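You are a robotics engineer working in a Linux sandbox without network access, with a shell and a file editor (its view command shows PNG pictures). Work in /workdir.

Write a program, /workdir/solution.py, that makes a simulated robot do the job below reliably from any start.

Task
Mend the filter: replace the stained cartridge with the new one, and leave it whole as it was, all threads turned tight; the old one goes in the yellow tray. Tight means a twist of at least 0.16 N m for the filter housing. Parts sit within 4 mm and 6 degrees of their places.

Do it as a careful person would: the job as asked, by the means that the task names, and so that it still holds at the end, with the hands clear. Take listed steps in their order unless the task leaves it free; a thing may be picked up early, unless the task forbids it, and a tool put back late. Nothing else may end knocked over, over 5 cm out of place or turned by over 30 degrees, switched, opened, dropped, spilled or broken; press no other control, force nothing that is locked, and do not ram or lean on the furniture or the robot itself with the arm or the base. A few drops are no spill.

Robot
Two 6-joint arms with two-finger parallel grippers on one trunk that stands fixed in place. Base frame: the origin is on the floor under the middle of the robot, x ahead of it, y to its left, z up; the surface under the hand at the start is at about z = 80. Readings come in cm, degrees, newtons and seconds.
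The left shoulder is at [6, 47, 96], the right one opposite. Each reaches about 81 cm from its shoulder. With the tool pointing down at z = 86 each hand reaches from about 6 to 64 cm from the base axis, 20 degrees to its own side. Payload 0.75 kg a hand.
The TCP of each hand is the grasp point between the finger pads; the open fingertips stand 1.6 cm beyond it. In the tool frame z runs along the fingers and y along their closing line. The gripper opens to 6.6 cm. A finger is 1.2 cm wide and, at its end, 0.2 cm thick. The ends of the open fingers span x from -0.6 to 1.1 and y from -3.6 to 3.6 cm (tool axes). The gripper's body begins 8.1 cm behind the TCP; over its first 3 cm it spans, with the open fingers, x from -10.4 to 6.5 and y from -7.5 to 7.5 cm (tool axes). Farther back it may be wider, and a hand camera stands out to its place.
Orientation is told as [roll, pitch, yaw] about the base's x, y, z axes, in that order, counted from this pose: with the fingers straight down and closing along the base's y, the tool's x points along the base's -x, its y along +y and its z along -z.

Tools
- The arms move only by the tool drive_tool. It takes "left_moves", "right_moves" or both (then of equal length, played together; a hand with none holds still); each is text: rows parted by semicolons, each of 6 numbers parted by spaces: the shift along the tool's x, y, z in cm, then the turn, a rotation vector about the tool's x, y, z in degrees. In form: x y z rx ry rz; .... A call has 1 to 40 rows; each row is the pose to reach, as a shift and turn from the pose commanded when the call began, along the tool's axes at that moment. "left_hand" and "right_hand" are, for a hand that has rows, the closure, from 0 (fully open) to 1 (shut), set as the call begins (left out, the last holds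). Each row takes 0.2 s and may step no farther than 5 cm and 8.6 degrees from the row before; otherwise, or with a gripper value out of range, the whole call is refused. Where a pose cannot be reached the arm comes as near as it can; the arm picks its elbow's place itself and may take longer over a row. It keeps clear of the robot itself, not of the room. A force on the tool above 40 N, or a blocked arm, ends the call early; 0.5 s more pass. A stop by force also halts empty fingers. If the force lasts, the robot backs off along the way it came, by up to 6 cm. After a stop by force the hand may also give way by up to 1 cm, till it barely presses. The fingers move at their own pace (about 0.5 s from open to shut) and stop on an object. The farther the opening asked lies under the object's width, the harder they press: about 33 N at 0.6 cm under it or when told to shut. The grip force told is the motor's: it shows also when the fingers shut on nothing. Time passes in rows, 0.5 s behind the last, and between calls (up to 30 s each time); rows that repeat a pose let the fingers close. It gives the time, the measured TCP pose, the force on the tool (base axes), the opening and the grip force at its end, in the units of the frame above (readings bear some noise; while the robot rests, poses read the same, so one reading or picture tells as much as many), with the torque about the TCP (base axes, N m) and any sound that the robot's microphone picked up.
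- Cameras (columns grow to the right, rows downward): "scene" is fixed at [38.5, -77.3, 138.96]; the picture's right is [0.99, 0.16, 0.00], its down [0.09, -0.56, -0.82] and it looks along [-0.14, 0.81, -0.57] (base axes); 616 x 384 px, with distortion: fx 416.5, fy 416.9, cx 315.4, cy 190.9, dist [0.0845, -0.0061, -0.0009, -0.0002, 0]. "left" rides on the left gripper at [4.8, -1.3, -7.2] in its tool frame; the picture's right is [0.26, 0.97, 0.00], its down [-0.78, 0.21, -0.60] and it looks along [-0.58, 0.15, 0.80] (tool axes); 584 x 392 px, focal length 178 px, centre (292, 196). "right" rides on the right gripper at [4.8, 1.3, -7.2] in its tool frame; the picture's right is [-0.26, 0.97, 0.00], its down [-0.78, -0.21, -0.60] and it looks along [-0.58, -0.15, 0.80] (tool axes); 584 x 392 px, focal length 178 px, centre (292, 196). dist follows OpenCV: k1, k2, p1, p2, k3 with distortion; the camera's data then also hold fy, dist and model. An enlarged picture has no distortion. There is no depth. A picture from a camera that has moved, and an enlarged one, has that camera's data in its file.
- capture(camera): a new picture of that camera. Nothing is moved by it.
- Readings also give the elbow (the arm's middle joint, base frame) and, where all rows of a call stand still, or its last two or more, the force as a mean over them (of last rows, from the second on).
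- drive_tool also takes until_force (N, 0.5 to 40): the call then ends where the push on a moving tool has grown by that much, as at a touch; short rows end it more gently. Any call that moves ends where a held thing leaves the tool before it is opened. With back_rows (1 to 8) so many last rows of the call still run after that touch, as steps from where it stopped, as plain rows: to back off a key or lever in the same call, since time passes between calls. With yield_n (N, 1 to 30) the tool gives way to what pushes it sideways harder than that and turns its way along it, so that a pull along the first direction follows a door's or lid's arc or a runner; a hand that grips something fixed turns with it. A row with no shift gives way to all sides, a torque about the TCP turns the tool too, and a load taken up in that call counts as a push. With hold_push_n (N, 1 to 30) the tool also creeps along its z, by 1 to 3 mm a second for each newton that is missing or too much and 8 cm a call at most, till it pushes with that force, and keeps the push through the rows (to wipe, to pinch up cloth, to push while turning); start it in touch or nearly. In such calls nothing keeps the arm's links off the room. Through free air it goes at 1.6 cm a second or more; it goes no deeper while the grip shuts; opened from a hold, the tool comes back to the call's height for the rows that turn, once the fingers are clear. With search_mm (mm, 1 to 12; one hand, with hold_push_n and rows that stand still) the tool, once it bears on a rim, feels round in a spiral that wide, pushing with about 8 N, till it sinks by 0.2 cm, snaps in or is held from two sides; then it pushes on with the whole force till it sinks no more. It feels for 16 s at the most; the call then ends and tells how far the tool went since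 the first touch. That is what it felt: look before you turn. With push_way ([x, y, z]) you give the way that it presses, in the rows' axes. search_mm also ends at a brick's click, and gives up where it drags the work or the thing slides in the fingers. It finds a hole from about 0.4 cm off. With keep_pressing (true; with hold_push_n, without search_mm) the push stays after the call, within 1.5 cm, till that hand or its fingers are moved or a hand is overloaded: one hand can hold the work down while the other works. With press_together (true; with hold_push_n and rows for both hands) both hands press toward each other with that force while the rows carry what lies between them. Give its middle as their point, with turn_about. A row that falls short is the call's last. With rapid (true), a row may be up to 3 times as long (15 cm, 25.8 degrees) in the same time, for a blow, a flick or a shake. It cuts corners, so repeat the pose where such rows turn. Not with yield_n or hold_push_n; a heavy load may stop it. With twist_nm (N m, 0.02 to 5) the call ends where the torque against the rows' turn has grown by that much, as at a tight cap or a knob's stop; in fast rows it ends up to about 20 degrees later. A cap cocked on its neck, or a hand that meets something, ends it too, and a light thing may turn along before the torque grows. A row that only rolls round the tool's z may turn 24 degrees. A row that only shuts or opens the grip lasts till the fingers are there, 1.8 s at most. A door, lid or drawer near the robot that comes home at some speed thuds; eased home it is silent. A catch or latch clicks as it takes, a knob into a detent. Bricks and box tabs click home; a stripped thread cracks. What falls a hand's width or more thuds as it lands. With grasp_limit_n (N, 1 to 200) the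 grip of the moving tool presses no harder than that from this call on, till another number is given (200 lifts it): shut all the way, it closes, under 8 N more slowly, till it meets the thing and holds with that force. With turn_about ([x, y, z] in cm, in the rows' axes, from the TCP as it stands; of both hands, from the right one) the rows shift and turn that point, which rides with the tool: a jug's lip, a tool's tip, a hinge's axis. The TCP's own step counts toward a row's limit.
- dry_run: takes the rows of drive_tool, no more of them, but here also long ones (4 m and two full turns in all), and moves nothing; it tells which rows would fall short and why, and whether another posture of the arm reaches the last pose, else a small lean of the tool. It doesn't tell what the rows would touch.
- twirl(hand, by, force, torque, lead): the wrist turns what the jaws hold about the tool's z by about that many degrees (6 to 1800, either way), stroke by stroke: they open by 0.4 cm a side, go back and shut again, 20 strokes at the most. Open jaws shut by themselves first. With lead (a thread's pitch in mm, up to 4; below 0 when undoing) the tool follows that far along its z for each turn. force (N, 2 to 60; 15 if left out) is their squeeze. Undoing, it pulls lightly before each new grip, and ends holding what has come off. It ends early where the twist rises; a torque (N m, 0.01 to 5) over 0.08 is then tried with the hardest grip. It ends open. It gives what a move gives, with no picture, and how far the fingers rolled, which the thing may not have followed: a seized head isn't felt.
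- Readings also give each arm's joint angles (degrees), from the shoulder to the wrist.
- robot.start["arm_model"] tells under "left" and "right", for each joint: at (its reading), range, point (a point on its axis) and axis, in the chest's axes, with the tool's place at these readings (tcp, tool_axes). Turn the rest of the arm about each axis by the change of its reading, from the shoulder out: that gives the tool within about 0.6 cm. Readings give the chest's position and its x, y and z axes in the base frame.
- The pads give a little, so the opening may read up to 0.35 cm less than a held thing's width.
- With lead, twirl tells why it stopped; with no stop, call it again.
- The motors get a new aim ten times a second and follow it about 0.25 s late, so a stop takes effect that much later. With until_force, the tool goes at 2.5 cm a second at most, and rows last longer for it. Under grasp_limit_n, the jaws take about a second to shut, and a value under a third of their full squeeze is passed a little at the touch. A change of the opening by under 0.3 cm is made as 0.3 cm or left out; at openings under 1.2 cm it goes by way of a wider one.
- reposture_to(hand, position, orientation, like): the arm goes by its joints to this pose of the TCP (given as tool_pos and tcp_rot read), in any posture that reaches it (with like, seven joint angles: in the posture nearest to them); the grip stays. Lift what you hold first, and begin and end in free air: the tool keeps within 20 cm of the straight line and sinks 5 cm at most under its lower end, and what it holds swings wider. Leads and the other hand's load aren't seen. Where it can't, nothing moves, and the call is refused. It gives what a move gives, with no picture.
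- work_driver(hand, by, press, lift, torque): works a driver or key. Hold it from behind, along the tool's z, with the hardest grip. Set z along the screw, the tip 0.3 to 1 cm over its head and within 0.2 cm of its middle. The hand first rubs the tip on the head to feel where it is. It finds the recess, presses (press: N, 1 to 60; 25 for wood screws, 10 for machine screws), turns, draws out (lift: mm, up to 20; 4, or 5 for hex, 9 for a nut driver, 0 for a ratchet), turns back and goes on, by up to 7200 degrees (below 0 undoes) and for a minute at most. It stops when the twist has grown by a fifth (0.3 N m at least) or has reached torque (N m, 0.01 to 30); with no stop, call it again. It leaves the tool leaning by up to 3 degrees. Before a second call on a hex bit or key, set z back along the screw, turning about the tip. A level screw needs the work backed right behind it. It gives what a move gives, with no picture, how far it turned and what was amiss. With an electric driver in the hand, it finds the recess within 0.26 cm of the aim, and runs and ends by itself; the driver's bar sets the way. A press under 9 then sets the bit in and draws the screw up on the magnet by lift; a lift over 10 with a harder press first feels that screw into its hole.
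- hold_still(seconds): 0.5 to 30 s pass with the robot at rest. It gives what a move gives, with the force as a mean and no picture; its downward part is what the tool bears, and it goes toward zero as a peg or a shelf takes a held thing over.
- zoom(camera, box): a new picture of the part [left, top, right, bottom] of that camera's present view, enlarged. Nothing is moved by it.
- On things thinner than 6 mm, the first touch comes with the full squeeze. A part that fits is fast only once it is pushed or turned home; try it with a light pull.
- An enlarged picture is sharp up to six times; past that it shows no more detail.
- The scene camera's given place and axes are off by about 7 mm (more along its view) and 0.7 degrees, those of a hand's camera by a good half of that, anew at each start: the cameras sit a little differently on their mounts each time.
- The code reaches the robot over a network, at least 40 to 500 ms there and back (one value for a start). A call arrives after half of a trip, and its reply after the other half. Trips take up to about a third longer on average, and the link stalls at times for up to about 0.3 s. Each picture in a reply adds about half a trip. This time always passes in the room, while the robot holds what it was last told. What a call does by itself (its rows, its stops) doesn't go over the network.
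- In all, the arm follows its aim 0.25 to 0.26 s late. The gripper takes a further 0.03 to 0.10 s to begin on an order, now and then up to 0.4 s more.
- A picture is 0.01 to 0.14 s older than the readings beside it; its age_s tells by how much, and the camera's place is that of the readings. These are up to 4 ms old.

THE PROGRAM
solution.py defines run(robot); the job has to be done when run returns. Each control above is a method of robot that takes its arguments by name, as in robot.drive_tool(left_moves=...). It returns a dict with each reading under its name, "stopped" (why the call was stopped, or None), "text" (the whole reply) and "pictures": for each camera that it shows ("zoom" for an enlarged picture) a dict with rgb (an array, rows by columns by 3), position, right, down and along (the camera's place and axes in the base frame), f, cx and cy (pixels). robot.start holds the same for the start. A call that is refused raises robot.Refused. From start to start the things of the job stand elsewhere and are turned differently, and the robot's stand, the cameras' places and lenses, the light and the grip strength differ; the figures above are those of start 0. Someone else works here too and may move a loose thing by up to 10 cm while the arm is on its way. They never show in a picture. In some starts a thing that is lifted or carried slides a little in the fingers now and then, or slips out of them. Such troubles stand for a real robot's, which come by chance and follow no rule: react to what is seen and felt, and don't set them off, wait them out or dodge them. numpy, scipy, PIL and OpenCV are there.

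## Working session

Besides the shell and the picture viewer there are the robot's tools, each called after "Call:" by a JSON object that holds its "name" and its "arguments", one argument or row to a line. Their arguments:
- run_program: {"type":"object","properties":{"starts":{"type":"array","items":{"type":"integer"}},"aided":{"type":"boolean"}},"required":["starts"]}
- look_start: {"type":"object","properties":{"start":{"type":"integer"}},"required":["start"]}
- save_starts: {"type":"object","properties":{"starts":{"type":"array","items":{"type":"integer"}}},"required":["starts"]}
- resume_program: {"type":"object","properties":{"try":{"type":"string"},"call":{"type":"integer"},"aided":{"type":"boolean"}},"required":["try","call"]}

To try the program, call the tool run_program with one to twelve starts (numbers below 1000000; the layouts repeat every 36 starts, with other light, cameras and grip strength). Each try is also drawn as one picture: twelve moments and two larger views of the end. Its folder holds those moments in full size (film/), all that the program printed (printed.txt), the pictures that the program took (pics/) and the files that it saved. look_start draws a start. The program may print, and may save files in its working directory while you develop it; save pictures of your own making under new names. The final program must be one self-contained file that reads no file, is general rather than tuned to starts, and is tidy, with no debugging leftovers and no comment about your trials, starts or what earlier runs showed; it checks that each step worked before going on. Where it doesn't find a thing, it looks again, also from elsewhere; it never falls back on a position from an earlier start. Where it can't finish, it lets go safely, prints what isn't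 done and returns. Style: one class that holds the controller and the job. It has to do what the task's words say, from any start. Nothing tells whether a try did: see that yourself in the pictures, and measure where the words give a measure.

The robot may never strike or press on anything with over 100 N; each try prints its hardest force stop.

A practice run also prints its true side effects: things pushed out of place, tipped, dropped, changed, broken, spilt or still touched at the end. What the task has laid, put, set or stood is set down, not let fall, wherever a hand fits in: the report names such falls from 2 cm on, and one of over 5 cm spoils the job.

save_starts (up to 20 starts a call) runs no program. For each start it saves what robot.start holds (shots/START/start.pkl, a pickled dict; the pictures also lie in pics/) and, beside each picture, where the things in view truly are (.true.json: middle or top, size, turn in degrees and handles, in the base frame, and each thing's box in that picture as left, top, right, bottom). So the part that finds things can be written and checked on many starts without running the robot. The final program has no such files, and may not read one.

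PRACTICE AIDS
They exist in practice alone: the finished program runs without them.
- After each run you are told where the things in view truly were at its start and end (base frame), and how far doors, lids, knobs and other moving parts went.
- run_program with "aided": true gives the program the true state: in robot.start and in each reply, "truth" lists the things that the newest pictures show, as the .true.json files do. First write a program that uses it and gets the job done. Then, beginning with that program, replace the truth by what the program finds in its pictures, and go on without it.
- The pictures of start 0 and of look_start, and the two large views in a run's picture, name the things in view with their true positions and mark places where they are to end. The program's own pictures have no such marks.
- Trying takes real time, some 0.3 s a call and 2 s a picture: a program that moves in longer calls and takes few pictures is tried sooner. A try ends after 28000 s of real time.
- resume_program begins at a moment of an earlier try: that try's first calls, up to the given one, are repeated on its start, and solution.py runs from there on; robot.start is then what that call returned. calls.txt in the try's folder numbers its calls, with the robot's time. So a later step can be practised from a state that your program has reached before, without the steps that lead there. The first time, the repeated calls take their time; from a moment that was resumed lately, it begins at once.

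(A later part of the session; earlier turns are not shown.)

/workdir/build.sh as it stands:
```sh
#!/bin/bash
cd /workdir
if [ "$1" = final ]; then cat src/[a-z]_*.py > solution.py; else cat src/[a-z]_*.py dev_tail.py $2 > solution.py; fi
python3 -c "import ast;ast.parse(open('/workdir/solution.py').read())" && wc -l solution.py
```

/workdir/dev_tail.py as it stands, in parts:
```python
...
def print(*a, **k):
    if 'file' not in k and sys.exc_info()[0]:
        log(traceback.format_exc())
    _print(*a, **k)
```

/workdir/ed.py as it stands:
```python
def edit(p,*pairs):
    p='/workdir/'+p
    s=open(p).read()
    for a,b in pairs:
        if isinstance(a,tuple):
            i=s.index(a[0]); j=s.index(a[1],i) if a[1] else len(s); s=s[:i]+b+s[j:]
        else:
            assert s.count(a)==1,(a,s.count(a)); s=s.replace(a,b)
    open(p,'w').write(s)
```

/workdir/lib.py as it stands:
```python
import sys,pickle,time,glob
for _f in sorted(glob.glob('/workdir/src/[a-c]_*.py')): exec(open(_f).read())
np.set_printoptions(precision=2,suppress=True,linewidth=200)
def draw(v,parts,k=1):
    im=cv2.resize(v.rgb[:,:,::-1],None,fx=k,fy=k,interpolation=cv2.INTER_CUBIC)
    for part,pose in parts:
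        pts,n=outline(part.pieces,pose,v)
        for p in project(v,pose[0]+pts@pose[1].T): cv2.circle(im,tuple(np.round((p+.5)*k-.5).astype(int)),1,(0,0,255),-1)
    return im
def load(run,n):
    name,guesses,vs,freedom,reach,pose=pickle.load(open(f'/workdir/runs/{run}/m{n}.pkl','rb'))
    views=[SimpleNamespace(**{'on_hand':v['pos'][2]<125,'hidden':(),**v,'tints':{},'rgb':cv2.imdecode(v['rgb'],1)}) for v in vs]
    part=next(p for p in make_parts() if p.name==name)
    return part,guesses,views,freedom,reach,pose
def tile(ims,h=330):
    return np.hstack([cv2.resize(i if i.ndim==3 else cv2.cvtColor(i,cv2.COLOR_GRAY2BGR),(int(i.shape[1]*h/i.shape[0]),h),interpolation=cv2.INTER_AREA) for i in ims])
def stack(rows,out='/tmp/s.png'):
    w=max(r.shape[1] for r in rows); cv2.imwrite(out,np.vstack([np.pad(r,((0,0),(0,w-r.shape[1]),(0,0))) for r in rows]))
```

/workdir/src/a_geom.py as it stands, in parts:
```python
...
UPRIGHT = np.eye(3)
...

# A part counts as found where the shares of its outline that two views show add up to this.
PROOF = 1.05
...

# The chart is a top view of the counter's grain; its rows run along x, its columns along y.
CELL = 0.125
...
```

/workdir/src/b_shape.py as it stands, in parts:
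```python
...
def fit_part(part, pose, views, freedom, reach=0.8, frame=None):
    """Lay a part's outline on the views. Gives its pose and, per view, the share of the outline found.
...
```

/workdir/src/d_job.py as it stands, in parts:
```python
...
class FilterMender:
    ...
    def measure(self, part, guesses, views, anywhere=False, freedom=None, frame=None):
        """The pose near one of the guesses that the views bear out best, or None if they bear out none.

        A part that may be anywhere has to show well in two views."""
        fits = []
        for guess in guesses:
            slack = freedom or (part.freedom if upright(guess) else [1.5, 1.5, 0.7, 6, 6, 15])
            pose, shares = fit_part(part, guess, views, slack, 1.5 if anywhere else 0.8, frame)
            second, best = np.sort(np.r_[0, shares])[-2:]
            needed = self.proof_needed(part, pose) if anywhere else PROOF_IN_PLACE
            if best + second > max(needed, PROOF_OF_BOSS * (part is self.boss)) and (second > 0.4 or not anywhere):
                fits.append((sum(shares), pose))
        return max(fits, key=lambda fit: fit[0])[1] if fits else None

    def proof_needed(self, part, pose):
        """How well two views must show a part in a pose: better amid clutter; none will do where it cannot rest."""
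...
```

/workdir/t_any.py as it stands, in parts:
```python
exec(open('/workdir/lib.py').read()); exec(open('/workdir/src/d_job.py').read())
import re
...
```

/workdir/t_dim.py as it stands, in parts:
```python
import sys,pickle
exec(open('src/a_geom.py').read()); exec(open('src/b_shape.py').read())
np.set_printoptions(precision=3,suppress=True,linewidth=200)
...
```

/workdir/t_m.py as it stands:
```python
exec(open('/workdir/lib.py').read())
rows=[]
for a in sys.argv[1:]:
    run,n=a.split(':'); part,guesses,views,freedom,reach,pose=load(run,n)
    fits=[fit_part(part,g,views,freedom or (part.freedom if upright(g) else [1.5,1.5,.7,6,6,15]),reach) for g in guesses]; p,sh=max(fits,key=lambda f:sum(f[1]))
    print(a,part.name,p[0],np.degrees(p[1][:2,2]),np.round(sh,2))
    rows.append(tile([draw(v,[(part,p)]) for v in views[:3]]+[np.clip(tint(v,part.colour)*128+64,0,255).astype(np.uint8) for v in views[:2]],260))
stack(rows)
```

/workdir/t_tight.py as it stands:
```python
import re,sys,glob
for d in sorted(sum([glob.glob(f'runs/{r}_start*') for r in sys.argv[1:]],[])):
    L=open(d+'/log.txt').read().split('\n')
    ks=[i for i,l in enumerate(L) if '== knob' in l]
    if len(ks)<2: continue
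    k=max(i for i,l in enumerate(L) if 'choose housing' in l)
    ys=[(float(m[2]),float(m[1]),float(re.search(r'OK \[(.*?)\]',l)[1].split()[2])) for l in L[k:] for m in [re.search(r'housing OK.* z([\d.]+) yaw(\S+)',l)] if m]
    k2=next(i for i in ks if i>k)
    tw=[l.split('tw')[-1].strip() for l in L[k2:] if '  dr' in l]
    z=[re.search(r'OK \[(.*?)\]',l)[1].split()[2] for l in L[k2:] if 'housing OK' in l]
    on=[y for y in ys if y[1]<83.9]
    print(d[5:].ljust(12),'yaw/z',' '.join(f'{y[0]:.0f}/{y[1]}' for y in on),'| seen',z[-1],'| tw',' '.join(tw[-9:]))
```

Call:
{"name": "run_program", "arguments": {
  "starts": [6,30,17,120],
  "aided": true
}}

```text
start 6: the program ran to its end; ended at 1211 s after 736 calls; force stops 0; side effects: none; picture: runs/037_start6/film.png
truly, at the start (base frame, cm): cartridge middle [34.6, 16.0, 84.6], turned -60.0 degrees; filter housing middle [36.5, 0.0, 90.0], turned -90.0 degrees; stained cartridge middle [36.5, 0.0, 88.8], turned -90.0 degrees; scrap top [35.0, -22.5, 80.4], turned -88.0 degrees; water filter base middle [36.5, -3.8, 87.0], turned -90.0 degrees; yellow tray middle [35.0, -22.5, 81.1], turned -88.0 degrees; dial middle [55.0, 9.0, 84.8], turned to 0.0 degrees (shut 0.0, open 355.0); kitchen timer middle [55.0, 9.0, 81.7], turned -100.0 degrees; mug middle [54.0, -31.0, 84.7], turned -120.0 degrees; ginger root middle [53.5, 17.0, 81.1], turned -10.0 degrees; rice cooker heat dial middle [59.3, -13.8, 85.2], turned to 210.0 degrees (shut 210.0, open 0.0); small sauce bowl middle [54.5, -2.0, 82.5], turned -120.0 degrees; pepper mill's head middle [65.0, 5.0, 94.7], turned to 0.0 degrees (shut 0.0, open 360.0); small rice bowl middle [43.2, 39.0, 82.8], turned -100.0 degrees; rice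 cooker lid middle [72.3, -15.2, 101.5], turned -96.0 degrees; pepper mill middle [65.0, 5.0, 86.1], turned -90.0 degrees
truly, at the end (base frame, cm): cartridge middle [36.4, 0.3, 88.8], turned -100.0 degrees; filter housing middle [36.3, 0.3, 90.0], turned -68.0 degrees; stained cartridge middle [34.8, -22.2, 85.0], turned -172.0 degrees; scrap top [35.0, -22.5, 80.4], turned -88.0 degrees; yellow tray middle [35.0, -22.5, 81.1], turned -88.0 degrees; water filter base middle [36.4, -3.5, 87.0], turned -89.0 degrees; small rice bowl middle [43.2, 39.0, 82.8], turned -100.0 degrees; dial middle [55.0, 9.0, 84.8], turned to 0.0 degrees (shut 0.0, open 355.0); ginger root middle [53.5, 17.0, 81.1], turned -10.0 degrees; mug middle [54.0, -31.0, 84.7], turned -120.0 degrees; kitchen timer middle [55.0, 9.0, 81.7], turned -100.0 degrees; rice cooker heat dial middle [59.3, -13.8, 85.2], turned to 210.0 degrees (shut 210.0, open 0.0); small sauce bowl middle [54.5, -2.0, 82.5], turned -120.0 degrees; induction plate heat dial middle [56.4, 34.0, 83.7], turned to 210.0 degrees (shut 210.0, open 0.0); striped tea towel middle [36.1, -49.7, 80.1], its own corners [[24.8, -36.2, 80.1], [24.4, -62.0, 80.1], [46.6, -62.7, 80.3], [47.1, -37.0, 80.1]], 100% lying open; pepper mill's head middle [65.0, 5.0, 94.7], turned to 0.0 degrees (shut 0.0, open 360.0)
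truly, parts that move: dial turns from 0 (shut) to 355 (open) degrees: 0 at the start, 0 to 0 on the way, 0 at the end; rice cooker heat dial turns from 210 (shut) to 0 (open) degrees: 210 at the start, 210 to 210 on the way, 210 at the end; pepper mill's head turns from 0 (shut) to 360 (open) degrees: 0 at the start, 0 to 0 on the way, 0 at the end; induction plate heat dial turns from 210 (shut) to 0 (open) degrees: 210 at the start, 210 to 210 on the way, 210 at the end; kettle switch turns from 0 (shut) to 14 (open) degrees: 0 at the start, 0 to 0 on the way, 0 at the end
The filter is mended.

start 30: the program ran to its end; ended at 816 s after 539 calls; force stops 0; side effects: none; picture: runs/037_start30/film.png
truly, at the start (base frame, cm): cartridge middle [44.1, 25.7, 84.6], turned -103.0 degrees; filter housing middle [46.5, 10.0, 90.0], turned -90.0 degrees; stained cartridge middle [46.5, 10.0, 88.8], turned -90.0 degrees; scrap top [45.0, -12.5, 80.4], turned -88.0 degrees; water filter base middle [46.5, 6.2, 87.0], turned -90.0 degrees; yellow tray middle [45.0, -12.5, 81.1], turned -88.0 degrees; dial middle [65.0, 19.0, 84.8], turned to 0.0 degrees (shut 0.0, open 355.0); kitchen timer middle [65.0, 19.0, 81.7], turned -100.0 degrees; small sauce bowl middle [64.5, 8.0, 82.5], turned -120.0 degrees; ginger root middle [63.5, 27.0, 81.1], turned -10.0 degrees
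truly, at the end (base frame, cm): cartridge middle [46.5, 10.0, 88.8], turned -131.0 degrees; filter housing middle [46.5, 10.0, 90.0], turned -32.0 degrees; stained cartridge middle [45.0, -12.6, 85.0], turned -56.0 degrees; scrap top [45.0, -12.5, 80.4], turned -88.0 degrees; yellow tray middle [45.0, -12.5, 81.1], turned -88.0 degrees; water filter base middle [46.5, 6.2, 87.0], turned -90.0 degrees; mug middle [64.0, -21.0, 84.7], turned -120.0 degrees; dial middle [65.0, 19.0, 84.8], turned to 0.0 degrees (shut 0.0, open 355.0); rice cooker heat dial middle [69.3, -3.8, 85.2], turned to 210.0 degrees (shut 210.0, open 0.0); small sauce bowl middle [64.5, 8.0, 82.5], turned -120.0 degrees; small rice bowl middle [53.2, 49.0, 82.8], turned -100.0 degrees; ginger root middle [63.5, 27.0, 81.1], turned -10.0 degrees; kitchen timer middle [65.0, 19.0, 81.7], turned -100.0 degrees; striped tea towel middle [46.1, -39.7, 80.1], its own corners [[34.8, -26.2, 80.1], [34.4, -52.0, 80.1], [56.6, -52.7, 80.3], [57.1, -26.9, 80.1]], 100% lying open; induction plate heat dial middle [66.4, 44.0, 83.7], turned to 210.0 degrees (shut 210.0, open 0.0)
truly, parts that move: dial turns from 0 (shut) to 355 (open) degrees: 0 at the start, 0 to 0 on the way, 0 at the end; induction plate heat dial turns from 210 (shut) to 0 (open) degrees: 210 at the start, 210 to 210 on the way, 210 at the end; pepper mill's head turns from 0 (shut) to 360 (open) degrees: 0 at the start, 0 to 0 on the way, 0 at the end; rice cooker heat dial turns from 210 (shut) to 0 (open) degrees: 210 at the start, 210 to 210 on the way, 210 at the end; kettle switch turns from 0 (shut) to 14 (open) degrees: 0 at the start, 0 to 0 on the way, 0 at the end
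The filter is mended.

start 17: the program ran to its end; ended at 579 s after 335 calls; force stops 0; side effects: none; picture: runs/037_start17/film.png
truly, at the start (base frame, cm): cartridge middle [43.9, 8.5, 84.6], turned 154.0 degrees; filter housing middle [36.5, -5.0, 90.0], turned -90.0 degrees; stained cartridge middle [36.5, -5.0, 88.8], turned -90.0 degrees; scrap top [35.0, -27.5, 80.4], turned -88.0 degrees; yellow tray middle [35.0, -27.5, 81.1], turned -88.0 degrees; water filter base middle [36.5, -8.8, 87.0], turned -90.0 degrees; mug middle [54.0, -36.0, 84.7], turned -120.0 degrees; rice cooker heat dial middle [59.3, -18.8, 85.2], turned to 210.0 degrees (shut 210.0, open 0.0); dial middle [55.0, 4.0, 84.8], turned to 0.0 degrees (shut 0.0, open 355.0); ginger root middle [53.5, 12.0, 81.1], turned -10.0 degrees; kitchen timer middle [55.0, 4.0, 81.7], turned -100.0 degrees; small sauce bowl middle [54.5, -7.0, 82.5], turned -120.0 degrees; small rice bowl middle [43.2, 34.0, 82.8], turned -100.0 degrees; rice cooker lid middle [72.3, -20.1, 101.5], turned -96.0 degrees; pepper mill's head middle [65.0, 0.0, 94.7], turned to 0.0 degrees (shut 0.0, open 360.0); striped tea towel middle [36.1, -54.7, 80.1], its own corners [[24.8, -41.2, 80.1], [24.4, -67.0, 80.1], [46.6, -67.7, 80.3], [47.1, -41.9, 80.1]], 100% lying open
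truly, at the end (base frame, cm): cartridge middle [44.1, 8.2, 84.6], turned 154.0 degrees; filter housing middle [47.6, -24.5, 87.0], turned -78.0 degrees; stained cartridge middle [35.2, -27.3, 85.0], turned -159.0 degrees; yellow tray middle [35.0, -27.5, 81.1], turned -88.0 degrees; water filter base middle [36.5, -8.8, 87.0], turned -90.0 degrees; small rice bowl middle [43.2, 34.0, 82.8], turned -100.0 degrees; ginger root middle [53.5, 12.0, 81.1], turned -10.0 degrees; dial middle [55.0, 4.0, 84.8], turned to 0.0 degrees (shut 0.0, open 355.0); small sauce bowl middle [54.5, -7.0, 82.5], turned -120.0 degrees; mug middle [54.0, -36.0, 84.7], turned -120.0 degrees; kitchen timer middle [55.0, 4.0, 81.7], turned -100.0 degrees; rice cooker heat dial middle [59.3, -18.8, 85.2], turned to 210.0 degrees (shut 210.0, open 0.0); induction plate heat dial middle [56.4, 29.0, 83.7], turned to 210.0 degrees (shut 210.0, open 0.0); striped tea towel middle [36.1, -54.7, 80.1], its own corners [[24.8, -41.2, 80.1], [24.4, -67.0, 80.1], [46.6, -67.7, 80.3], [47.1, -41.9, 80.1]], 100% lying open; pepper mill's head middle [65.0, 0.0, 94.7], turned to 0.0 degrees (shut 0.0, open 360.0)
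truly, parts that move: rice cooker heat dial turns from 210 (shut) to 0 (open) degrees: 210 at the start, 210 to 210 on the way, 210 at the end; dial turns from 0 (shut) to 355 (open) degrees: 0 at the start, 0 to 0 on the way, 0 at the end; pepper mill's head turns from 0 (shut) to 360 (open) degrees: 0 at the start, 0 to 0 on the way, 0 at the end; induction plate heat dial turns from 210 (shut) to 0 (open) degrees: 210 at the start, 210 to 210 on the way, 210 at the end; kettle lid turns from 0 (shut) to 82 (open) degrees: -0 at the start, -0 to -0 on the way, -0 at the end; kettle switch turns from 0 (shut) to 14 (open) degrees: 0 at the start, 0 to 0 on the way, 0 at the end
Stopped: the boss is nowhere to be seen. Not done: fit the new cartridge; put the housing back; screw the housing tight.

start 120: the program ran to its end; ended at 575 s after 338 calls; force stops 0; side effects: none; picture: runs/037_start120/film.png
truly, at the start (base frame, cm): cartridge middle [44.1, 27.5, 84.6], turned -12.0 degrees; filter housing middle [41.5, 10.0, 90.0], turned -90.0 degrees; stained cartridge middle [41.5, 10.0, 88.8], turned -90.0 degrees; scrap top [40.0, -12.5, 80.4], turned -88.0 degrees; yellow tray middle [40.0, -12.5, 81.1], turned -88.0 degrees; water filter base middle [41.5, 6.2, 87.0], turned -90.0 degrees; mug middle [59.0, -21.0, 84.7], turned -120.0 degrees; striped tea towel middle [41.1, -39.7, 80.1], its own corners [[29.8, -26.2, 80.1], [29.4, -52.0, 80.1], [51.6, -52.7, 80.3], [52.1, -27.0, 80.1]], 100% lying open; rice cooker heat dial middle [64.3, -3.8, 85.2], turned to 210.0 degrees (shut 210.0, open 0.0); dial middle [60.0, 19.0, 84.8], turned to 0.0 degrees (shut 0.0, open 355.0); small sauce bowl middle [59.5, 8.0, 82.5],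 turned -120.0 degrees; kitchen timer middle [60.0, 19.0, 81.7], turned -100.0 degrees; ginger root middle [58.5, 27.0, 81.1], turned -10.0 degrees
truly, at the end (base frame, cm): cartridge middle [44.2, 27.4, 84.6], turned -16.0 degrees; filter housing middle [42.3, 40.3, 87.0], turned 67.0 degrees; stained cartridge middle [40.2, -12.4, 85.0], turned -123.0 degrees; scrap top [40.0, -12.5, 80.4], turned -88.0 degrees; yellow tray middle [40.0, -12.5, 81.1], turned -88.0 degrees; water filter base middle [41.5, 6.2, 87.0], turned -90.0 degrees; small rice bowl middle [48.2, 49.0, 82.8], turned -100.0 degrees; mug middle [59.0, -21.0, 84.7], turned -120.0 degrees; small sauce bowl middle [59.5, 8.0, 82.5], turned -120.0 degrees; rice cooker heat dial middle [64.3, -3.8, 85.2], turned to 210.0 degrees (shut 210.0, open 0.0); striped tea towel middle [41.1, -39.7, 80.1], its own corners [[29.8, -26.2, 80.1], [29.4, -52.0, 80.1], [51.6, -52.7, 80.3], [52.1, -27.0, 80.1]], 100% lying open; ginger root middle [58.5, 27.0, 81.1], turned -10.0 degrees; dial middle [60.0, 19.0, 84.8], turned to 0.0 degrees (shut 0.0, open 355.0); kitchen timer middle [60.0, 19.0, 81.7], turned -100.0 degrees
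truly, parts that move: rice cooker heat dial turns from 210 (shut) to 0 (open) degrees: 210 at the start, 210 to 210 on the way, 210 at the end; dial turns from 0 (shut) to 355 (open) degrees: 0 at the start, 0 to 0 on the way, 0 at the end; pepper mill's head turns from 0 (shut) to 360 (open) degrees: 0 at the start, 0 to 0 on the way, 0 at the end; induction plate heat dial turns from 210 (shut) to 0 (open) degrees: 210 at the start, 210 to 210 on the way, 210 at the end; kettle switch turns from 0 (shut) to 14 (open) degrees: 0 at the start, 0 to 0 on the way, 0 at the end; kettle lid turns from 0 (shut) to 82 (open) degrees: -0 at the start, -0 to -0 on the way, -0 at the end
Stopped: the boss is nowhere to be seen. Not done: fit the new cartridge; put the housing back; screw the housing tight.
```

```bash
cd /workdir; for s in 17 120; do grep "==\| m[0-9]\|STOP\|FAILED\|!!" runs/037_start$s/log.txt | sed -n '/fake base \[/,$p' | cut -c1-170 | head -14; done; grep "boss" runs/037_start{6,30}/log.txt | cut -c1-170
```

```text
== fake base [-2.44  3.26  0.  ]
[273 t483] m39 new cartridge OK [33.63 -1.68 88.92] ax [-0.2   0.13] [0.75 0.94 0.69] T [34.0, -1.7] z88.9 yaw139.0 tilt0
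[273 t483] m40 boss NONE [33.45 -2.03 83.  ] ax [-0. -0.] [0.32 0.46 0.15] T [36.5, -8.8] z80.0 yaw-90.0 tilt0
[276 t483] m41 boss NONE [33.43 -2.03 83.  ] ax [-0. -0.] [0.21 0.2  0.15] T [36.5, -8.8] z80.0 yaw-90.0 tilt0
[279 t483] m42 boss NONE [35.88 -5.2  83.  ] ax [0. 0.] [0.45 0.09 0.51] T [36.5, -8.8] z80.0 yaw-90.0 tilt0
[282 t483] m43 boss NONE [33.44 -2.03 83.  ] ax [-0. -0.] [0.23 0.19 0.18] T [36.5, -8.8] z80.0 yaw-90.0 tilt0
[285 t483] m44 boss NONE [35.9  -5.15 83.  ] ax [0. 0.] [0.45 0.05 0.57] T [36.5, -8.8] z80.0 yaw-90.0 tilt0
[290 t501] m45 boss NONE [33.4  -2.07 83.  ] ax [-0. -0.] [0.2  0.2  0.14] T [36.5, -8.8] z80.0 yaw-90.0 tilt0
[293 t501] m46 boss NONE [36.08 -4.77 83.  ] ax [0. 0.] [0.49 0.04 0.68] T [36.5, -8.8] z80.0 yaw-90.0 tilt0
[298 t513] m47 boss NONE [33.43 -2.04 83.  ] ax [-0.  0.] [0.23 0.2  0.  ] T [36.5, -8.8] z80.0 yaw-90.0 tilt0
[301 t513] m48 boss NONE [35.74 -5.26 83.  ] ax [0. 0.] [0.37 0.18 0.71] T [36.5, -8.8] z80.0 yaw-90.0 tilt0
== fake base [-5.85  2.03  0.  ]
[278 t482] m41 new cartridge OK [35.78 12.23 88.92] ax [-0.08  0.21] [0.2  0.98 0.61] T [35.7, 12.0] z88.9 yaw11.0 tilt0
[278 t482] m42 boss NONE [36.82 11.94 83.  ] ax [-0.  0.] [0.04 0.13 0.15] T [41.5, 6.2] z80.0 yaw-90.0 tilt0
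[281 t482] m43 boss NONE [36.63 11.58 83.  ] ax [-0.  0.] [0.   0.08 0.15] T [41.5, 6.2] z80.0 yaw-90.0 tilt0
[284 t482] m44 boss NONE [41.48 10.67 83.  ] ax [0. 0.] [0.48 0.13 0.69] T [41.5, 6.2] z80.0 yaw-90.0 tilt0
[289 t493] m45 boss NONE [36.6  11.62 83.  ] ax [-0.  0.] [0.   0.07 0.09] T [41.5, 6.2] z80.0 yaw-90.0 tilt0
[292 t493] m46 boss NONE [41.48 10.67 83.  ] ax [0. 0.] [0.47 0.13 0.73] T [41.5, 6.2] z80.0 yaw-90.0 tilt0
[295 t493] m47 boss NONE [36.6  11.83 83.  ] ax [-0. -0.] [0.   0.03 0.14] T [41.5, 6.2] z80.0 yaw-90.0 tilt0
[298 t493] m48 boss NONE [41.47 10.66 83.  ] ax [0. 0.] [0.51 0.15 0.73] T [41.5, 6.2] z80.0 yaw-90.0 tilt0
[303 t512] m49 boss NONE [36.68 12.03 83.  ] ax [-0.  0.] [0.   0.03 0.3 ] T [41.5, 6.2] z80.0 yaw-90.0 tilt0
[306 t512] m50 boss NONE [41.43 10.68 83.  ] ax [ 0. -0.] [0.51 0.16 0.66] T [41.5, 6.2] z80.0 yaw-90.0 tilt0
runs/037_start6/log.txt:[288 t500] m40 boss NONE [33.11 -6.76 83.  ] ax [-0. -0.] [0.45 0.4  0.2 ] T [36.4, -3.5] z80.0 yaw-89.0 tilt0
runs/037_start6/log.txt:[291 t500] m41 boss NONE [33.15 -6.79 83.  ] ax [-0. -0.] [0.3  0.19 0.24] T [36.4, -3.5] z80.0 yaw-89.0 tilt0
runs/037_start6/log.txt:[294 t500] m42 boss OK [35.67  0.25 83.  ] ax [0. 0.] [0.65 0.85 0.64] T [36.4, -3.5] z80.0 yaw-89.0 tilt0
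runs/037_start6/log.txt:[382 t635] m48 boss OK [35.7   0.24 83.  ] ax [0. 0.] [0.87 1.   0.39] T [36.4, -3.5] z80.0 yaw-89.0 tilt0
runs/037_start30/log.txt:[300 t469] m42 boss NONE [51.26  9.64 83.  ] ax [ 0. -0.] [0.08 0.19 0.11] T [46.5, 6.2] z80.0 yaw-90.0 tilt0
runs/037_start30/log.txt:[303 t469] m43 boss NONE [50.99  8.59 83.  ] ax [0. 0.] [0.08 0.08 0.04] T [46.5, 6.2] z80.0 yaw-90.0 tilt0
runs/037_start30/log.txt:[306 t469] m44 boss OK [46.   10.44 83.  ] ax [0. 0.] [0.85 0.95 0.64] T [46.5, 6.2] z80.0 yaw-90.0 tilt0
runs/037_start30/log.txt:[315 t483] m47 boss OK [46.07 10.44 83.  ] ax [0. 0.] [0.88 1.   0.53] T [46.5, 6.2] z80.0 yaw-90.0 tilt0
```

```bash
cd /workdir; cat > /tmp/e.py <<'E'
import sys; sys.path.insert(0,'/workdir')
from ed import edit
edit('src/a_geom.py',
(("# A part counts as found","# The chart is a top"),'''# A part counts as found where the shares of its outline that two views show add up to PROOF. Where it was last seen
# less will do, but not for the boss: the plate's round corners look much like it.
PROOF = 1.05
PROOF_IN_PLACE = 0.75
PROOF_OF_BOSS = 1.25

'''))
edit('src/d_job.py',
("""        fits = []
        for guess in guesses:""","""        fits, in_place = [], PROOF_OF_BOSS if part is self.boss else PROOF_IN_PLACE
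        for guess in guesses:"""),
("""            needed = self.proof_needed(part, pose) if anywhere else PROOF_IN_PLACE
            if best + second > max(needed, PROOF_OF_BOSS * (part is self.boss)) and (second > 0.4 or not anywhere):
""","""            needed = self.proof_needed(part, pose) if anywhere else in_place
            if best + second > needed and (second > 0.4 or not anywhere):
"""))
E
python3 /tmp/e.py; awk 'length>120{print FILENAME":"FNR": "$0}' src/*.py; ./build.sh dev x_moved.py; mkdir -p old/src_038; cp src/*.py old/src_038/
```

```text
1637 solution.py
```

Call:
{"name": "run_program", "arguments": {
  "starts": [17,120,9],
  "aided": true
}}

```text
start 17: the program ran to its end; ended at 1124 s after 683 calls; force stops 0; side effects: none; picture: runs/038_start17/film.png
truly, at the start (base frame, cm): cartridge middle [43.9, 8.5, 84.6], turned 154.0 degrees; filter housing middle [36.5, -5.0, 90.0], turned -90.0 degrees; stained cartridge middle [36.5, -5.0, 88.8], turned -90.0 degrees; scrap top [35.0, -27.5, 80.4], turned -88.0 degrees; yellow tray middle [35.0, -27.5, 81.1], turned -88.0 degrees; water filter base middle [36.5, -8.8, 87.0], turned -90.0 degrees; mug middle [54.0, -36.0, 84.7], turned -120.0 degrees; rice cooker heat dial middle [59.3, -18.8, 85.2], turned to 210.0 degrees (shut 210.0, open 0.0); dial middle [55.0, 4.0, 84.8], turned to 0.0 degrees (shut 0.0, open 355.0); ginger root middle [53.5, 12.0, 81.1], turned -10.0 degrees; kitchen timer middle [55.0, 4.0, 81.7], turned -100.0 degrees; small sauce bowl middle [54.5, -7.0, 82.5], turned -120.0 degrees; small rice bowl middle [43.2, 34.0, 82.8], turned -100.0 degrees; rice cooker lid middle [72.3, -20.1, 101.5], turned -96.0 degrees; pepper mill's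 head middle [65.0, 0.0, 94.7], turned to 0.0 degrees (shut 0.0, open 360.0); striped tea towel middle [36.1, -54.7, 80.1], its own corners [[24.8, -41.2, 80.1], [24.4, -67.0, 80.1], [46.6, -67.7, 80.3], [47.1, -41.9, 80.1]], 100% lying open
truly, at the end (base frame, cm): cartridge middle [36.5, -5.0, 88.8], turned 140.0 degrees; filter housing middle [36.5, -5.0, 90.0], turned 13.0 degrees; stained cartridge middle [34.9, -27.3, 85.0], turned -163.0 degrees; scrap top [35.0, -27.5, 80.4], turned -88.0 degrees; yellow tray middle [35.0, -27.5, 81.1], turned -88.0 degrees; water filter base middle [36.5, -8.8, 87.0], turned -90.0 degrees; small rice bowl middle [43.2, 34.0, 82.8], turned -100.0 degrees; dial middle [55.0, 4.0, 84.8], turned to 0.0 degrees (shut 0.0, open 355.0); ginger root middle [53.5, 12.0, 81.1], turned -10.0 degrees; kitchen timer middle [55.0, 4.0, 81.7], turned -100.0 degrees; mug middle [54.0, -36.0, 84.7], turned -120.0 degrees; rice cooker heat dial middle [59.3, -18.8, 85.2], turned to 210.0 degrees (shut 210.0, open 0.0); small sauce bowl middle [54.5, -7.0, 82.5], turned -120.0 degrees; induction plate heat dial middle [56.4, 29.0, 83.7], turned to 210.0 degrees (shut 210.0, open 0.0); striped tea towel middle [36.1, -54.7, 80.1], its own corners [[24.8, -41.2, 80.1], [24.4, -67.0, 80.1], [46.6, -67.7, 80.3], [47.1, -41.9, 80.1]], 100% lying open; pepper mill's head middle [65.0, 0.0, 94.7], turned to 0.0 degrees (shut 0.0, open 360.0)
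truly, parts that move: rice cooker heat dial turns from 210 (shut) to 0 (open) degrees: 210 at the start, 210 to 210 on the way, 210 at the end; dial turns from 0 (shut) to 355 (open) degrees: 0 at the start, 0 to 0 on the way, 0 at the end; pepper mill's head turns from 0 (shut) to 360 (open) degrees: 0 at the start, 0 to 0 on the way, 0 at the end; induction plate heat dial turns from 210 (shut) to 0 (open) degrees: 210 at the start, 210 to 210 on the way, 210 at the end; kettle lid turns from 0 (shut) to 82 (open) degrees: -0 at the start, -0 to -0 on the way, -0 at the end; kettle switch turns from 0 (shut) to 14 (open) degrees: 0 at the start, 0 to 0 on the way, 0 at the end
The filter is mended.

start 120: the program ran to its end; ended at 1216 s after 746 calls; force stops 0; side effects: none; picture: runs/038_start120/film.png
truly, at the start (base frame, cm): cartridge middle [44.1, 27.5, 84.6], turned -12.0 degrees; filter housing middle [41.5, 10.0, 90.0], turned -90.0 degrees; stained cartridge middle [41.5, 10.0, 88.8], turned -90.0 degrees; scrap top [40.0, -12.5, 80.4], turned -88.0 degrees; yellow tray middle [40.0, -12.5, 81.1], turned -88.0 degrees; water filter base middle [41.5, 6.2, 87.0], turned -90.0 degrees; mug middle [59.0, -21.0, 84.7], turned -120.0 degrees; striped tea towel middle [41.1, -39.7, 80.1], its own corners [[29.8, -26.2, 80.1], [29.4, -52.0, 80.1], [51.6, -52.7, 80.3], [52.1, -27.0, 80.1]], 100% lying open; rice cooker heat dial middle [64.3, -3.8, 85.2], turned to 210.0 degrees (shut 210.0, open 0.0); dial middle [60.0, 19.0, 84.8], turned to 0.0 degrees (shut 0.0, open 355.0); small sauce bowl middle [59.5, 8.0, 82.5], turned -120.0 degrees; kitchen timer middle [60.0, 19.0, 81.7], turned -100.0 degrees; ginger root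 middle [58.5, 27.0, 81.1], turned -10.0 degrees
truly, at the end (base frame, cm): cartridge middle [41.6, 10.0, 88.8], turned -58.0 degrees; filter housing middle [41.5, 10.0, 90.0], turned -20.0 degrees; stained cartridge middle [40.3, -12.4, 85.0], turned -123.0 degrees; scrap top [40.0, -12.5, 80.4], turned -88.0 degrees; yellow tray middle [40.0, -12.5, 81.1], turned -88.0 degrees; water filter base middle [41.5, 6.2, 87.0], turned -90.0 degrees; mug middle [59.0, -21.0, 84.7], turned -120.0 degrees; rice cooker heat dial middle [64.3, -3.8, 85.2], turned to 210.0 degrees (shut 210.0, open 0.0); dial middle [60.0, 19.0, 84.8], turned to 0.0 degrees (shut 0.0, open 355.0); small sauce bowl middle [59.5, 8.0, 82.5], turned -120.0 degrees; small rice bowl middle [48.2, 49.0, 82.8], turned -100.0 degrees; ginger root middle [58.5, 27.0, 81.1], turned -10.0 degrees; kitchen timer middle [60.0, 19.0, 81.7], turned -100.0 degrees; striped tea towel middle [41.1, -39.7, 80.1], its own corners [[29.8, -26.2, 80.1], [29.4, -52.0, 80.1], [51.6, -52.7, 80.3], [52.1, -27.0, 80.1]], 100% lying open; induction plate heat dial middle [61.4, 44.0, 83.7], turned to 210.0 degrees (shut 210.0, open 0.0); pepper mill's head middle [70.0, 15.0, 94.7], turned to 0.0 degrees (shut 0.0, open 360.0)
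truly, parts that move: rice cooker heat dial turns from 210 (shut) to 0 (open) degrees: 210 at the start, 210 to 210 on the way, 210 at the end; dial turns from 0 (shut) to 355 (open) degrees: 0 at the start, 0 to 0 on the way, 0 at the end; pepper mill's head turns from 0 (shut) to 360 (open) degrees: 0 at the start, 0 to 0 on the way, 0 at the end; induction plate heat dial turns from 210 (shut) to 0 (open) degrees: 210 at the start, 210 to 210 on the way, 210 at the end; kettle switch turns from 0 (shut) to 14 (open) degrees: 0 at the start, 0 to 0 on the way, 0 at the end; kettle lid turns from 0 (shut) to 82 (open) degrees: -0 at the start, -0 to -0 on the way, -0 at the end
The filter is mended.

start 9: the program ran to its end; ended at 889 s after 499 calls; force stops 0; side effects: none; picture: runs/038_start9/film.png
truly, at the start (base frame, cm): cartridge middle [48.9, 21.2, 84.6], turned -113.0 degrees; filter housing middle [46.5, 10.0, 90.0], turned -90.0 degrees; stained cartridge middle [46.5, 10.0, 88.8], turned -90.0 degrees; scrap top [45.0, -12.5, 80.4], turned -88.0 degrees; water filter base middle [46.5, 6.2, 87.0], turned -90.0 degrees; yellow tray middle [45.0, -12.5, 81.1], turned -88.0 degrees; dial middle [65.0, 19.0, 84.8], turned to 0.0 degrees (shut 0.0, open 355.0); ginger root middle [63.5, 27.0, 81.1], turned -10.0 degrees; kitchen timer middle [65.0, 19.0, 81.7], turned -100.0 degrees; small rice bowl middle [53.2, 49.0, 82.8], turned -100.0 degrees; small sauce bowl middle [64.5, 8.0, 82.5], turned -120.0 degrees; pepper mill's head middle [75.0, 15.0, 94.7], turned to 0.0 degrees (shut 0.0, open 360.0)
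truly, at the end (base frame, cm): cartridge middle [46.6, 10.0, 88.8], turned -155.0 degrees; filter housing middle [46.5, 10.0, 90.0], turned -24.0 degrees; stained cartridge middle [45.1, -12.2, 85.0], turned -144.0 degrees; scrap top [45.0, -12.5, 80.4], turned -88.0 degrees; yellow tray middle [45.0, -12.5, 81.1], turned -88.0 degrees; water filter base middle [46.5, 6.2, 87.0], turned -90.0 degrees; mug middle [64.0, -21.0, 84.7], turned -120.0 degrees; dial middle [65.0, 19.0, 84.8], turned to 0.0 degrees (shut 0.0, open 355.0); rice cooker heat dial middle [69.3, -3.8, 85.2], turned to 210.0 degrees (shut 210.0, open 0.0); small sauce bowl middle [64.5, 8.0, 82.5], turned -120.0 degrees; small rice bowl middle [53.2, 49.0, 82.8], turned -100.0 degrees; ginger root middle [63.5, 27.0, 81.1], turned -10.0 degrees; kitchen timer middle [65.0, 19.0, 81.7], turned -100.0 degrees; striped tea towel middle [46.1, -39.7, 80.1], its own corners [[34.8, -26.3, 80.1], [34.4, -52.0, 80.1], [56.6, -52.7, 80.3], [57.1, -27.0, 80.1]], 100% lying open; induction plate heat dial middle [66.4, 44.0, 83.7], turned to 210.0 degrees (shut 210.0, open 0.0)
truly, parts that move: dial turns from 0 (shut) to 355 (open) degrees: 0 at the start, 0 to 0 on the way, 0 at the end; pepper mill's head turns from 0 (shut) to 360 (open) degrees: 0 at the start, 0 to 0 on the way, 0 at the end; induction plate heat dial turns from 210 (shut) to 0 (open) degrees: 210 at the start, 210 to 210 on the way, 210 at the end; kettle switch turns from 0 (shut) to 14 (open) degrees: 0 at the start, 0 to 0 on the way, 0 at the end; rice cooker heat dial turns from 210 (shut) to 0 (open) degrees: 210 at the start, 210 to 210 on the way, 210 at the end
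The filter is mended.
```

```bash
cd /workdir; for r in 037_start6 038_start120 038_start17 038_start9; do echo == $r; grep -E "STOP|!!|== rescue|== choose" runs/$r/log.txt | cut -c1-110 | sed 's/\[[0-9. -]*\]$//' | tr '\n' ';' | sed 's/== //g; s/cartridge //g'; echo; grep -E " go .* n (1[0-9]|[89]) " runs/$r/log.txt | cut -c1-150; done; python3 t_tight.py 037 038 | cut -c1-200
```

```text
== 037_start6
[128 t263] choose housing left 15 ;[181 t346] choose stained right 0 ;[197 t361] choose stained right 10 ;[253 t444] choose new left 10 ;[266 t460] choose new left 10 ;[355 t598] choose new left 10 ;[409 t670] choose housing left 15 ;[419 t682] choose housing left 15 ;[514 t830] choose housing left 15 ;[522 t842] choose housing left 15 ;
[575 t925]   go l [ 35.58   0.04 102.93] [-58.  15.] n 9 err [ 0.02  0.05 -0.2 ] 0.51 F [0.7, -0.8, -0.9]
[593 t951]   go l [35.58  0.04 94.61] [-58.  15.] n 10 err [-0.04  0.14 -0.13] 0.63 F [-0.4, -0.4, -1.4]
[613 t976]   go l [35.58  0.05 94.58] [-58.  15.] n 17 err [-0.09  0.13 -0.06] 0.57 F [0.2, -0.1, -2.5]
[708 t1160]   go l [35.61  0.24 96.9 ] [22. -0.] n 13 err [ 0.05 -0.08  0.28] 0.16 F [2.4, -5.4, 1.1]
== 038_start120
[120 t246] choose housing left 5 ;[163 t311] choose stained right 55 ;[183 t334] choose stained right 60 ;[236 t409] choose new left 0 ;[249 t426] choose new left 0 ;[309 t511] choose housing left 5 ;[318 t521] choose housing left 5 ;[398 t653] choose housing left 15 ;[525 t845] choose new left 10 ;[548 t871] choose new left 0 ;[598 t942] choose housing left 5 ;[608 t953] choose housing left 5 ;
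== 038_start17
[122 t253] choose housing right 5 ;[163 t317] choose stained right 0 ;[179 t331] choose stained right 0 ;[266 t445] choose new left 25 ;[278 t465] choose new left 25 ;[346 t561] choose housing right 15 ;[358 t576] choose housing right 5 ;[464 t741] rescue new left -1 40 [33.97 24.51 85.55] ;[477 t761] choose new right 0 ;[528 t839] choose housing right 10 ;[538 t850] choose housing right 5 ;
[573 t909]   go r [ 36.13  -4.9  105.7 ] [69.  5.] n 8 err [ 0.07  0.07 -0.29] 0.54 F [1.4, 1.2, -0.4]
== 038_start9
[124 t265] choose housing left 15 ;[169 t336] choose stained right 60 ;[185 t352] choose stained right 55 ;[245 t456] choose new left 10 ;[258 t472] choose new left 10 ;[316 t562] choose housing left 15 ;[326 t574] choose housing left 15 ;
037_start30  yaw/z 35/80.0 -15/83.6 -15/83.6 -15/83.6 -174/83.5 26/83.4 -133/83.2 67/83.1 -32/83.0 | seen 83.02 | tw -0.07 -0.03 -0.15 -0.17 -0.31 -0.33 -0.28 -0.35 -0.58
037_start6   yaw/z 58/80.0 59/83.8 -19/83.6 -19/83.6 -19/83.6 -180/83.5 21/83.4 -138/83.3 61/83.1 -68/83.0 | seen 83.03 | tw 0.05 -0.09 -0.15 -0.19 -0.11 -0.31 -0.31 -0.38 -0.59
038_start120 yaw/z 66/80.0 -19/83.6 -19/83.6 -19/83.6 -179/83.5 21/83.4 -138/83.2 62/83.1 -20/83.0 | seen 83.03 | tw -0.09 -0.17 -0.27 -0.25 -0.37 -0.24 -0.23 -0.42 -0.93
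038_start17  yaw/z -79/80.0 -78/83.4 14/83.6 14/83.6 14/83.6 -145/83.5 54/83.4 -105/83.2 95/83.1 13/83.0 | seen 82.97 | tw -0.06 -0.17 -0.22 -0.31 -0.36 -0.34 -0.29 -0.31 -0.59
038_start9   yaw/z 15/80.0 15/83.8 -9/83.6 -9/83.6 -9/83.6 -169/83.5 32/83.4 -128/83.2 72/83.1 -24/83.0 | seen 83. | tw -0.21 -0.34 -0.18 -0.33 -0.39 -0.37 -0.44 -0.32 -0.56
```

```bash
cd /workdir; for r in 038_start120 038_start17 037_start6; do echo == $r; grep -E "==| m[0-9]|STOP|!!" runs/$r/log.txt | sed -n '/fake housing/,$p' | sed -n '/fake base/,$p' | cut -c1-150 | head -15; done
```

```text
== 038_start120
== fake base [ 5.57 -0.15  0.  ]
[398 t653] m52 housing OK [42.53 40.24 80.02] ax [-0.  0.] [0.86 0.9  1.  ] T [42.2, 40.2] z80.0 yaw66.0 tilt0
[398 t653] == choose housing left 15 [47.2 10.  83.6]
[406 t662] m53 housing OK [42.53 40.29 79.91] ax [-0.  0.] [0.82 0.73 0.  ] T [42.2, 40.2] z80.0 yaw66.0 tilt0
[421 t684] m54 housing OK [42.48 40.35 83.92] ax [0.29 0.04] [0.54 0.78 0.  ] T [42.1, 40.2] z84.0 yaw66.0 tilt0
[432 t702] m55 housing OK [47.28 10.03 96.45] ax [-0.41  0.38] [0.76 0.79 0.58] T [47.2, 9.9] z96.6 yaw-15.0 tilt0
[435 t702] m56 new cartridge NONE [46.43 10.55 84.07] ax [0. 0.] [0.17 0.05 0.02] T [41.6, 10.0] z84.2 yaw-61.0 tilt0
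[438 t702] m57 new cartridge NONE [54.85 32.26 81.95] ax [-39.75 -40.7 ] [0.44 0.31 0.56] T [41.6, 10.0] z84.2 yaw-61.0 tilt0
[441 t702] m58 new cartridge NONE [46.43 10.54 84.11] ax [-0. -0.] [0.15 0.04 0.02] T [41.6, 10.0] z84.2 yaw-61.0 tilt0
[444 t702] m59 new cartridge NONE [55.07 32.25 81.96] ax [-43.02 -37.8 ] [0.41 0.26 0.62] T [41.6, 10.0] z84.2 yaw-61.0 tilt0
[447 t702] m60 new cartridge NONE [46.43 10.54 84.16] ax [-0. -0.] [0.13 0.04 0.03] T [41.6, 10.0] z84.2 yaw-61.0 tilt0
[450 t702] m61 new cartridge NONE [55.1  32.4  81.76] ax [-43.45 -37.29] [0.36 0.19 0.6 ] T [41.6, 10.0] z84.2 yaw-61.0 tilt0
[455 t727] m62 new cartridge NONE [46.45 10.52 84.16] ax [-0. -0.] [0.15 0.04 0.  ] T [41.6, 10.0] z84.2 yaw-61.0 tilt0
[458 t727] m63 new cartridge NONE [ 46.97 -32.87  82.49] ax [-56.97   6.08] [0.62 0.45 0.43] T [41.6, 10.0] z84.2 yaw-61.0 tilt0
[514 t820] m64 new cartridge NONE [61.34 29.88 82.23] ax [ 18.67 -54.12] [0.33 0.31 0.61] T [41.6, 10.0] z84.2 yaw-61.0 tilt0
== 038_start17
== fake base [ 4.25 -3.27  0.  ]
[384 t624] m61 housing OK [40.6  -8.32 96.17] ax [-0.67 -0.18] [0.49 0.76 0.81] T [40.9, -8.4] z96.3 yaw1.0 tilt0
[387 t624] m62 new cartridge NONE [39.94 -7.72 84.39] ax [ 0. -0.] [0.04 0.03 0.26] T [36.5, -5.0] z84.2 yaw140.0 tilt0
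[390 t624] m63 new cartridge NONE [58.96 -6.44 82.86] ax [-55.91 -12.33] [0.3  0.39 0.49] T [36.5, -5.0] z84.2 yaw140.0 tilt0
[395 t635] m64 new cartridge NONE [39.88 -7.78 84.46] ax [ 0. -0.] [0.04 0.   0.25] T [36.5, -5.0] z84.2 yaw140.0 tilt0
[398 t635] m65 new cartridge NONE [50.25 -8.13 83.48] ax [56.21 11.07] [0.29 0.45 0.56] T [36.5, -5.0] z84.2 yaw140.0 tilt0
[403 t645] m66 new cartridge NONE [39.82 -7.84 84.36] ax [-0. -0.] [0.   0.   0.25] T [36.5, -5.0] z84.2 yaw140.0 tilt0
[406 t645] m67 new cartridge OK [32.94 -9.19 83.2 ] ax [ 0.67 57.28] [0.32 0.83 0.43] T [36.5, -5.0] z84.2 yaw140.0 tilt0
[464 t741] m68 new cartridge OK [33.06 -9.18 82.89] ax [-0.61 57.09] [0.51 0.89 0.  ] T [36.5, -5.0] z84.2 yaw140.0 tilt0
== fake new cartridge [3.58 3.53 0.  ]
[464 t741] == rescue new cartridge left -1 40 [33.97 24.51 85.55] [-93. -45.]
[471 t761] m69 new cartridge NONE [38.4   3.23 82.79] ax [-16.33 -54.9 ] [0.21 0.09 0.14] T [36.5, -5.0] z84.2 yaw140.0 tilt0
[474 t761] m70 new cartridge OK [36.15 -4.95 84.1 ] ax [ 0. -0.] [0.84 0.81 0.83] T [36.5, -5.0] z84.2 yaw140.0 tilt0
[477 t761] m71 plate OK [36.15 -4.95 83.  ] ax [0. 0.] [0.75 0.68 0.67] T [36.5, -8.8] z80.0 yaw-90.0 tilt0
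[477 t761] == choose new cartridge right 0 [36.15 -4.95 84.2 ]
== 037_start6
== fake base [-4.44 -2.57  0.  ]
[448 t733] m55 housing OK [31.17 -2.33 96.18] ax [ 0.38 -0.18] [0.7  0.8  0.86] T [31.9, -2.3] z96.3 yaw-24.0 tilt0
[451 t733] m56 new cartridge NONE [31.53 -1.96 84.36] ax [0. 0.] [0.   0.03 0.05] T [36.4, 0.3] z84.2 yaw-100.0 tilt0
[454 t733] m57 new cartridge OK [75.03 -4.14 82.09] ax [-56.04 -11.83] [0.34 0.59 0.65] T [36.4, 0.3] z84.2 yaw-100.0 tilt0
[512 t830] m58 new cartridge OK [35.49  0.16 84.34] ax [0. 0.] [0.65 0.   0.79] T [36.4, 0.3] z84.2 yaw-100.0 tilt0
== fake housing [ 7.31 -4.06  0.  ]
[514 t830] m59 plate OK [35.49  0.16 83.  ] ax [0. 0.] [0.69 0.7 ] T [36.4, -3.5] z80.0 yaw-89.0 tilt0
[514 t830] == choose housing left 15 [35.49  0.16 83.6 ]
[519 t842] m60 housing NONE [44.75 25.05 79.91] ax [ 0. -0.] [0.   0.08 0.  ] T [37.7, 28.8] z80.0 yaw58.0 tilt0
[522 t842] m61 housing OK [36.91 28.71 79.81] ax [-0. -0.] [0.83 0.   0.83] T [37.7, 28.8] z80.0 yaw58.0 tilt0
[522 t842] == choose housing left 15 [35.49  0.16 83.6 ]
[530 t859] m62 housing OK [36.91 28.61 79.91] ax [-0.  0.] [0.91 0.9  1.  ] T [37.7, 28.8] z80.0 yaw58.0 tilt0
[547 t883] m63 housing OK [36.55 28.89 83.76] ax [0.29 0.05] [0.75 0.85 0.89] T [37.4, 29.1] z83.8 yaw59.0 tilt0
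[558 t901] m64 housing OK [35.62  0.24 96.26] ax [ 0.23 -0.62] [0.7  0.85 0.59] T [36.3, 0.3] z96.4 yaw-19.0 tilt1
[561 t901] m65 new cartridge OK [35.57  0.25 84.19] ax [0. 0.] [0.53 0.46 0.87] T [36.4, 0.3] z84.2 yaw-100.0 tilt0
```

```bash
cd /workdir; cat > t_grid.py <<'E'
exec(open('/workdir/lib.py').read())
for run,ns,c,t in [('038_start120',(57,59,61,63,64),(47.2,10),(41.6,10.2)),('038_start17',(63,65,67),(40.4,-8.2),(36.15,-4.95)),('037_start6',(57,),(31.1,-2.3),(35.5,.2))]:
  for n in ns:
    part,guesses,views,freedom,reach,pose=load(run,n)
    t0=time.time()
    G=[(np.array([c[0]+x,c[1]+y,84.2]),UPRIGHT) for x in range(-12,13,2) for y in range(-12,13,2)]
    fits=sorted([fit_part(part,q,views,part.freedom,1.5) for q in G],key=lambda f:-sum(f[1]))
    good=[f for f in fits if np.linalg.norm(f[0][0][:2]-t)<.7]; bad=[f for f in fits if np.linalg.norm(f[0][0][:2]-t)>1.2]
    print(run,n,'%.1fs'%(time.time()-t0),'good',len(good),(good[0][0][0],good[0][1].round(2)) if good else None,'bad',bad[0][0][0],bad[0][1].round(2))
E
python3 t_grid.py; python3 t_m.py 038_start120:57 038_start120:64 038_start17:67 037_start6:57
```

```text
038_start120 57 6.8s good 5 (array([41.62, 10.22, 84.11]), array([0.71, 1.  , 0.64])) bad [56.3   8.52 83.89] [0.12 0.52 0.29]
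038_start120 59 7.1s good 5 (array([41.62, 10.18, 84.09]), array([0.68, 0.91, 0.67])) bad [43.21 13.18 83.08] [0.03 0.45 0.51]
038_start120 61 7.3s good 4 (array([41.61, 10.2 , 84.11]), array([0.73, 0.96, 0.63])) bad [48.45  0.32 84.6 ] [0.23 0.46 0.23]
038_start120 63 6.7s good 2 (array([41.62, 10.18, 83.75]), array([0.63, 1.  , 0.5 ])) bad [39.69  6.03 84.92] [0.41 0.05 0.86]
038_start120 64 5.0s good 3 (array([41.02, 10.48, 83.78]), array([0.38, 0.  , 0.75])) bad [44.86  2.56 84.51] [0.66 0.   0.35]
038_start17 63 7.1s good 3 (array([35.85, -4.51, 84.38]), array([0.09, 0.9 , 0.36])) bad [46.23 -6.84 84.81] [0.52 0.2  0.27]
038_start17 65 7.4s good 2 (array([35.88, -4.49, 84.46]), array([0.  , 0.91, 0.42])) bad [34.68 -2.81 85.42] [0.04 0.64 0.39]
038_start17 67 6.7s good 2 (array([35.82, -4.35, 84.13]), array([0.07, 0.  , 0.37])) bad [32.04  1.37 84.96] [0.2  0.76 0.54]
037_start6 57 7.3s good 5 (array([35.55,  0.2 , 84.35]), array([0.06, 0.61, 0.65])) bad [33.8  -2.8  85.37] [0.13 0.38 0.6 ]
038_start120:57 new cartridge [54.85 32.26 81.95] [-39.75 -40.7 ] [0.44 0.31 0.56]
038_start120:64 new cartridge [61.34 29.88 82.23] [ 18.67 -54.12] [0.33 0.31 0.61]
038_start17:67 new cartridge [32.94 -9.19 83.2 ] [ 0.67 57.28] [0.32 0.83 0.43]
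037_start6:57 new cartridge [75.03 -4.14 82.09] [-56.04 -11.83] [0.34 0.59 0.65]
```

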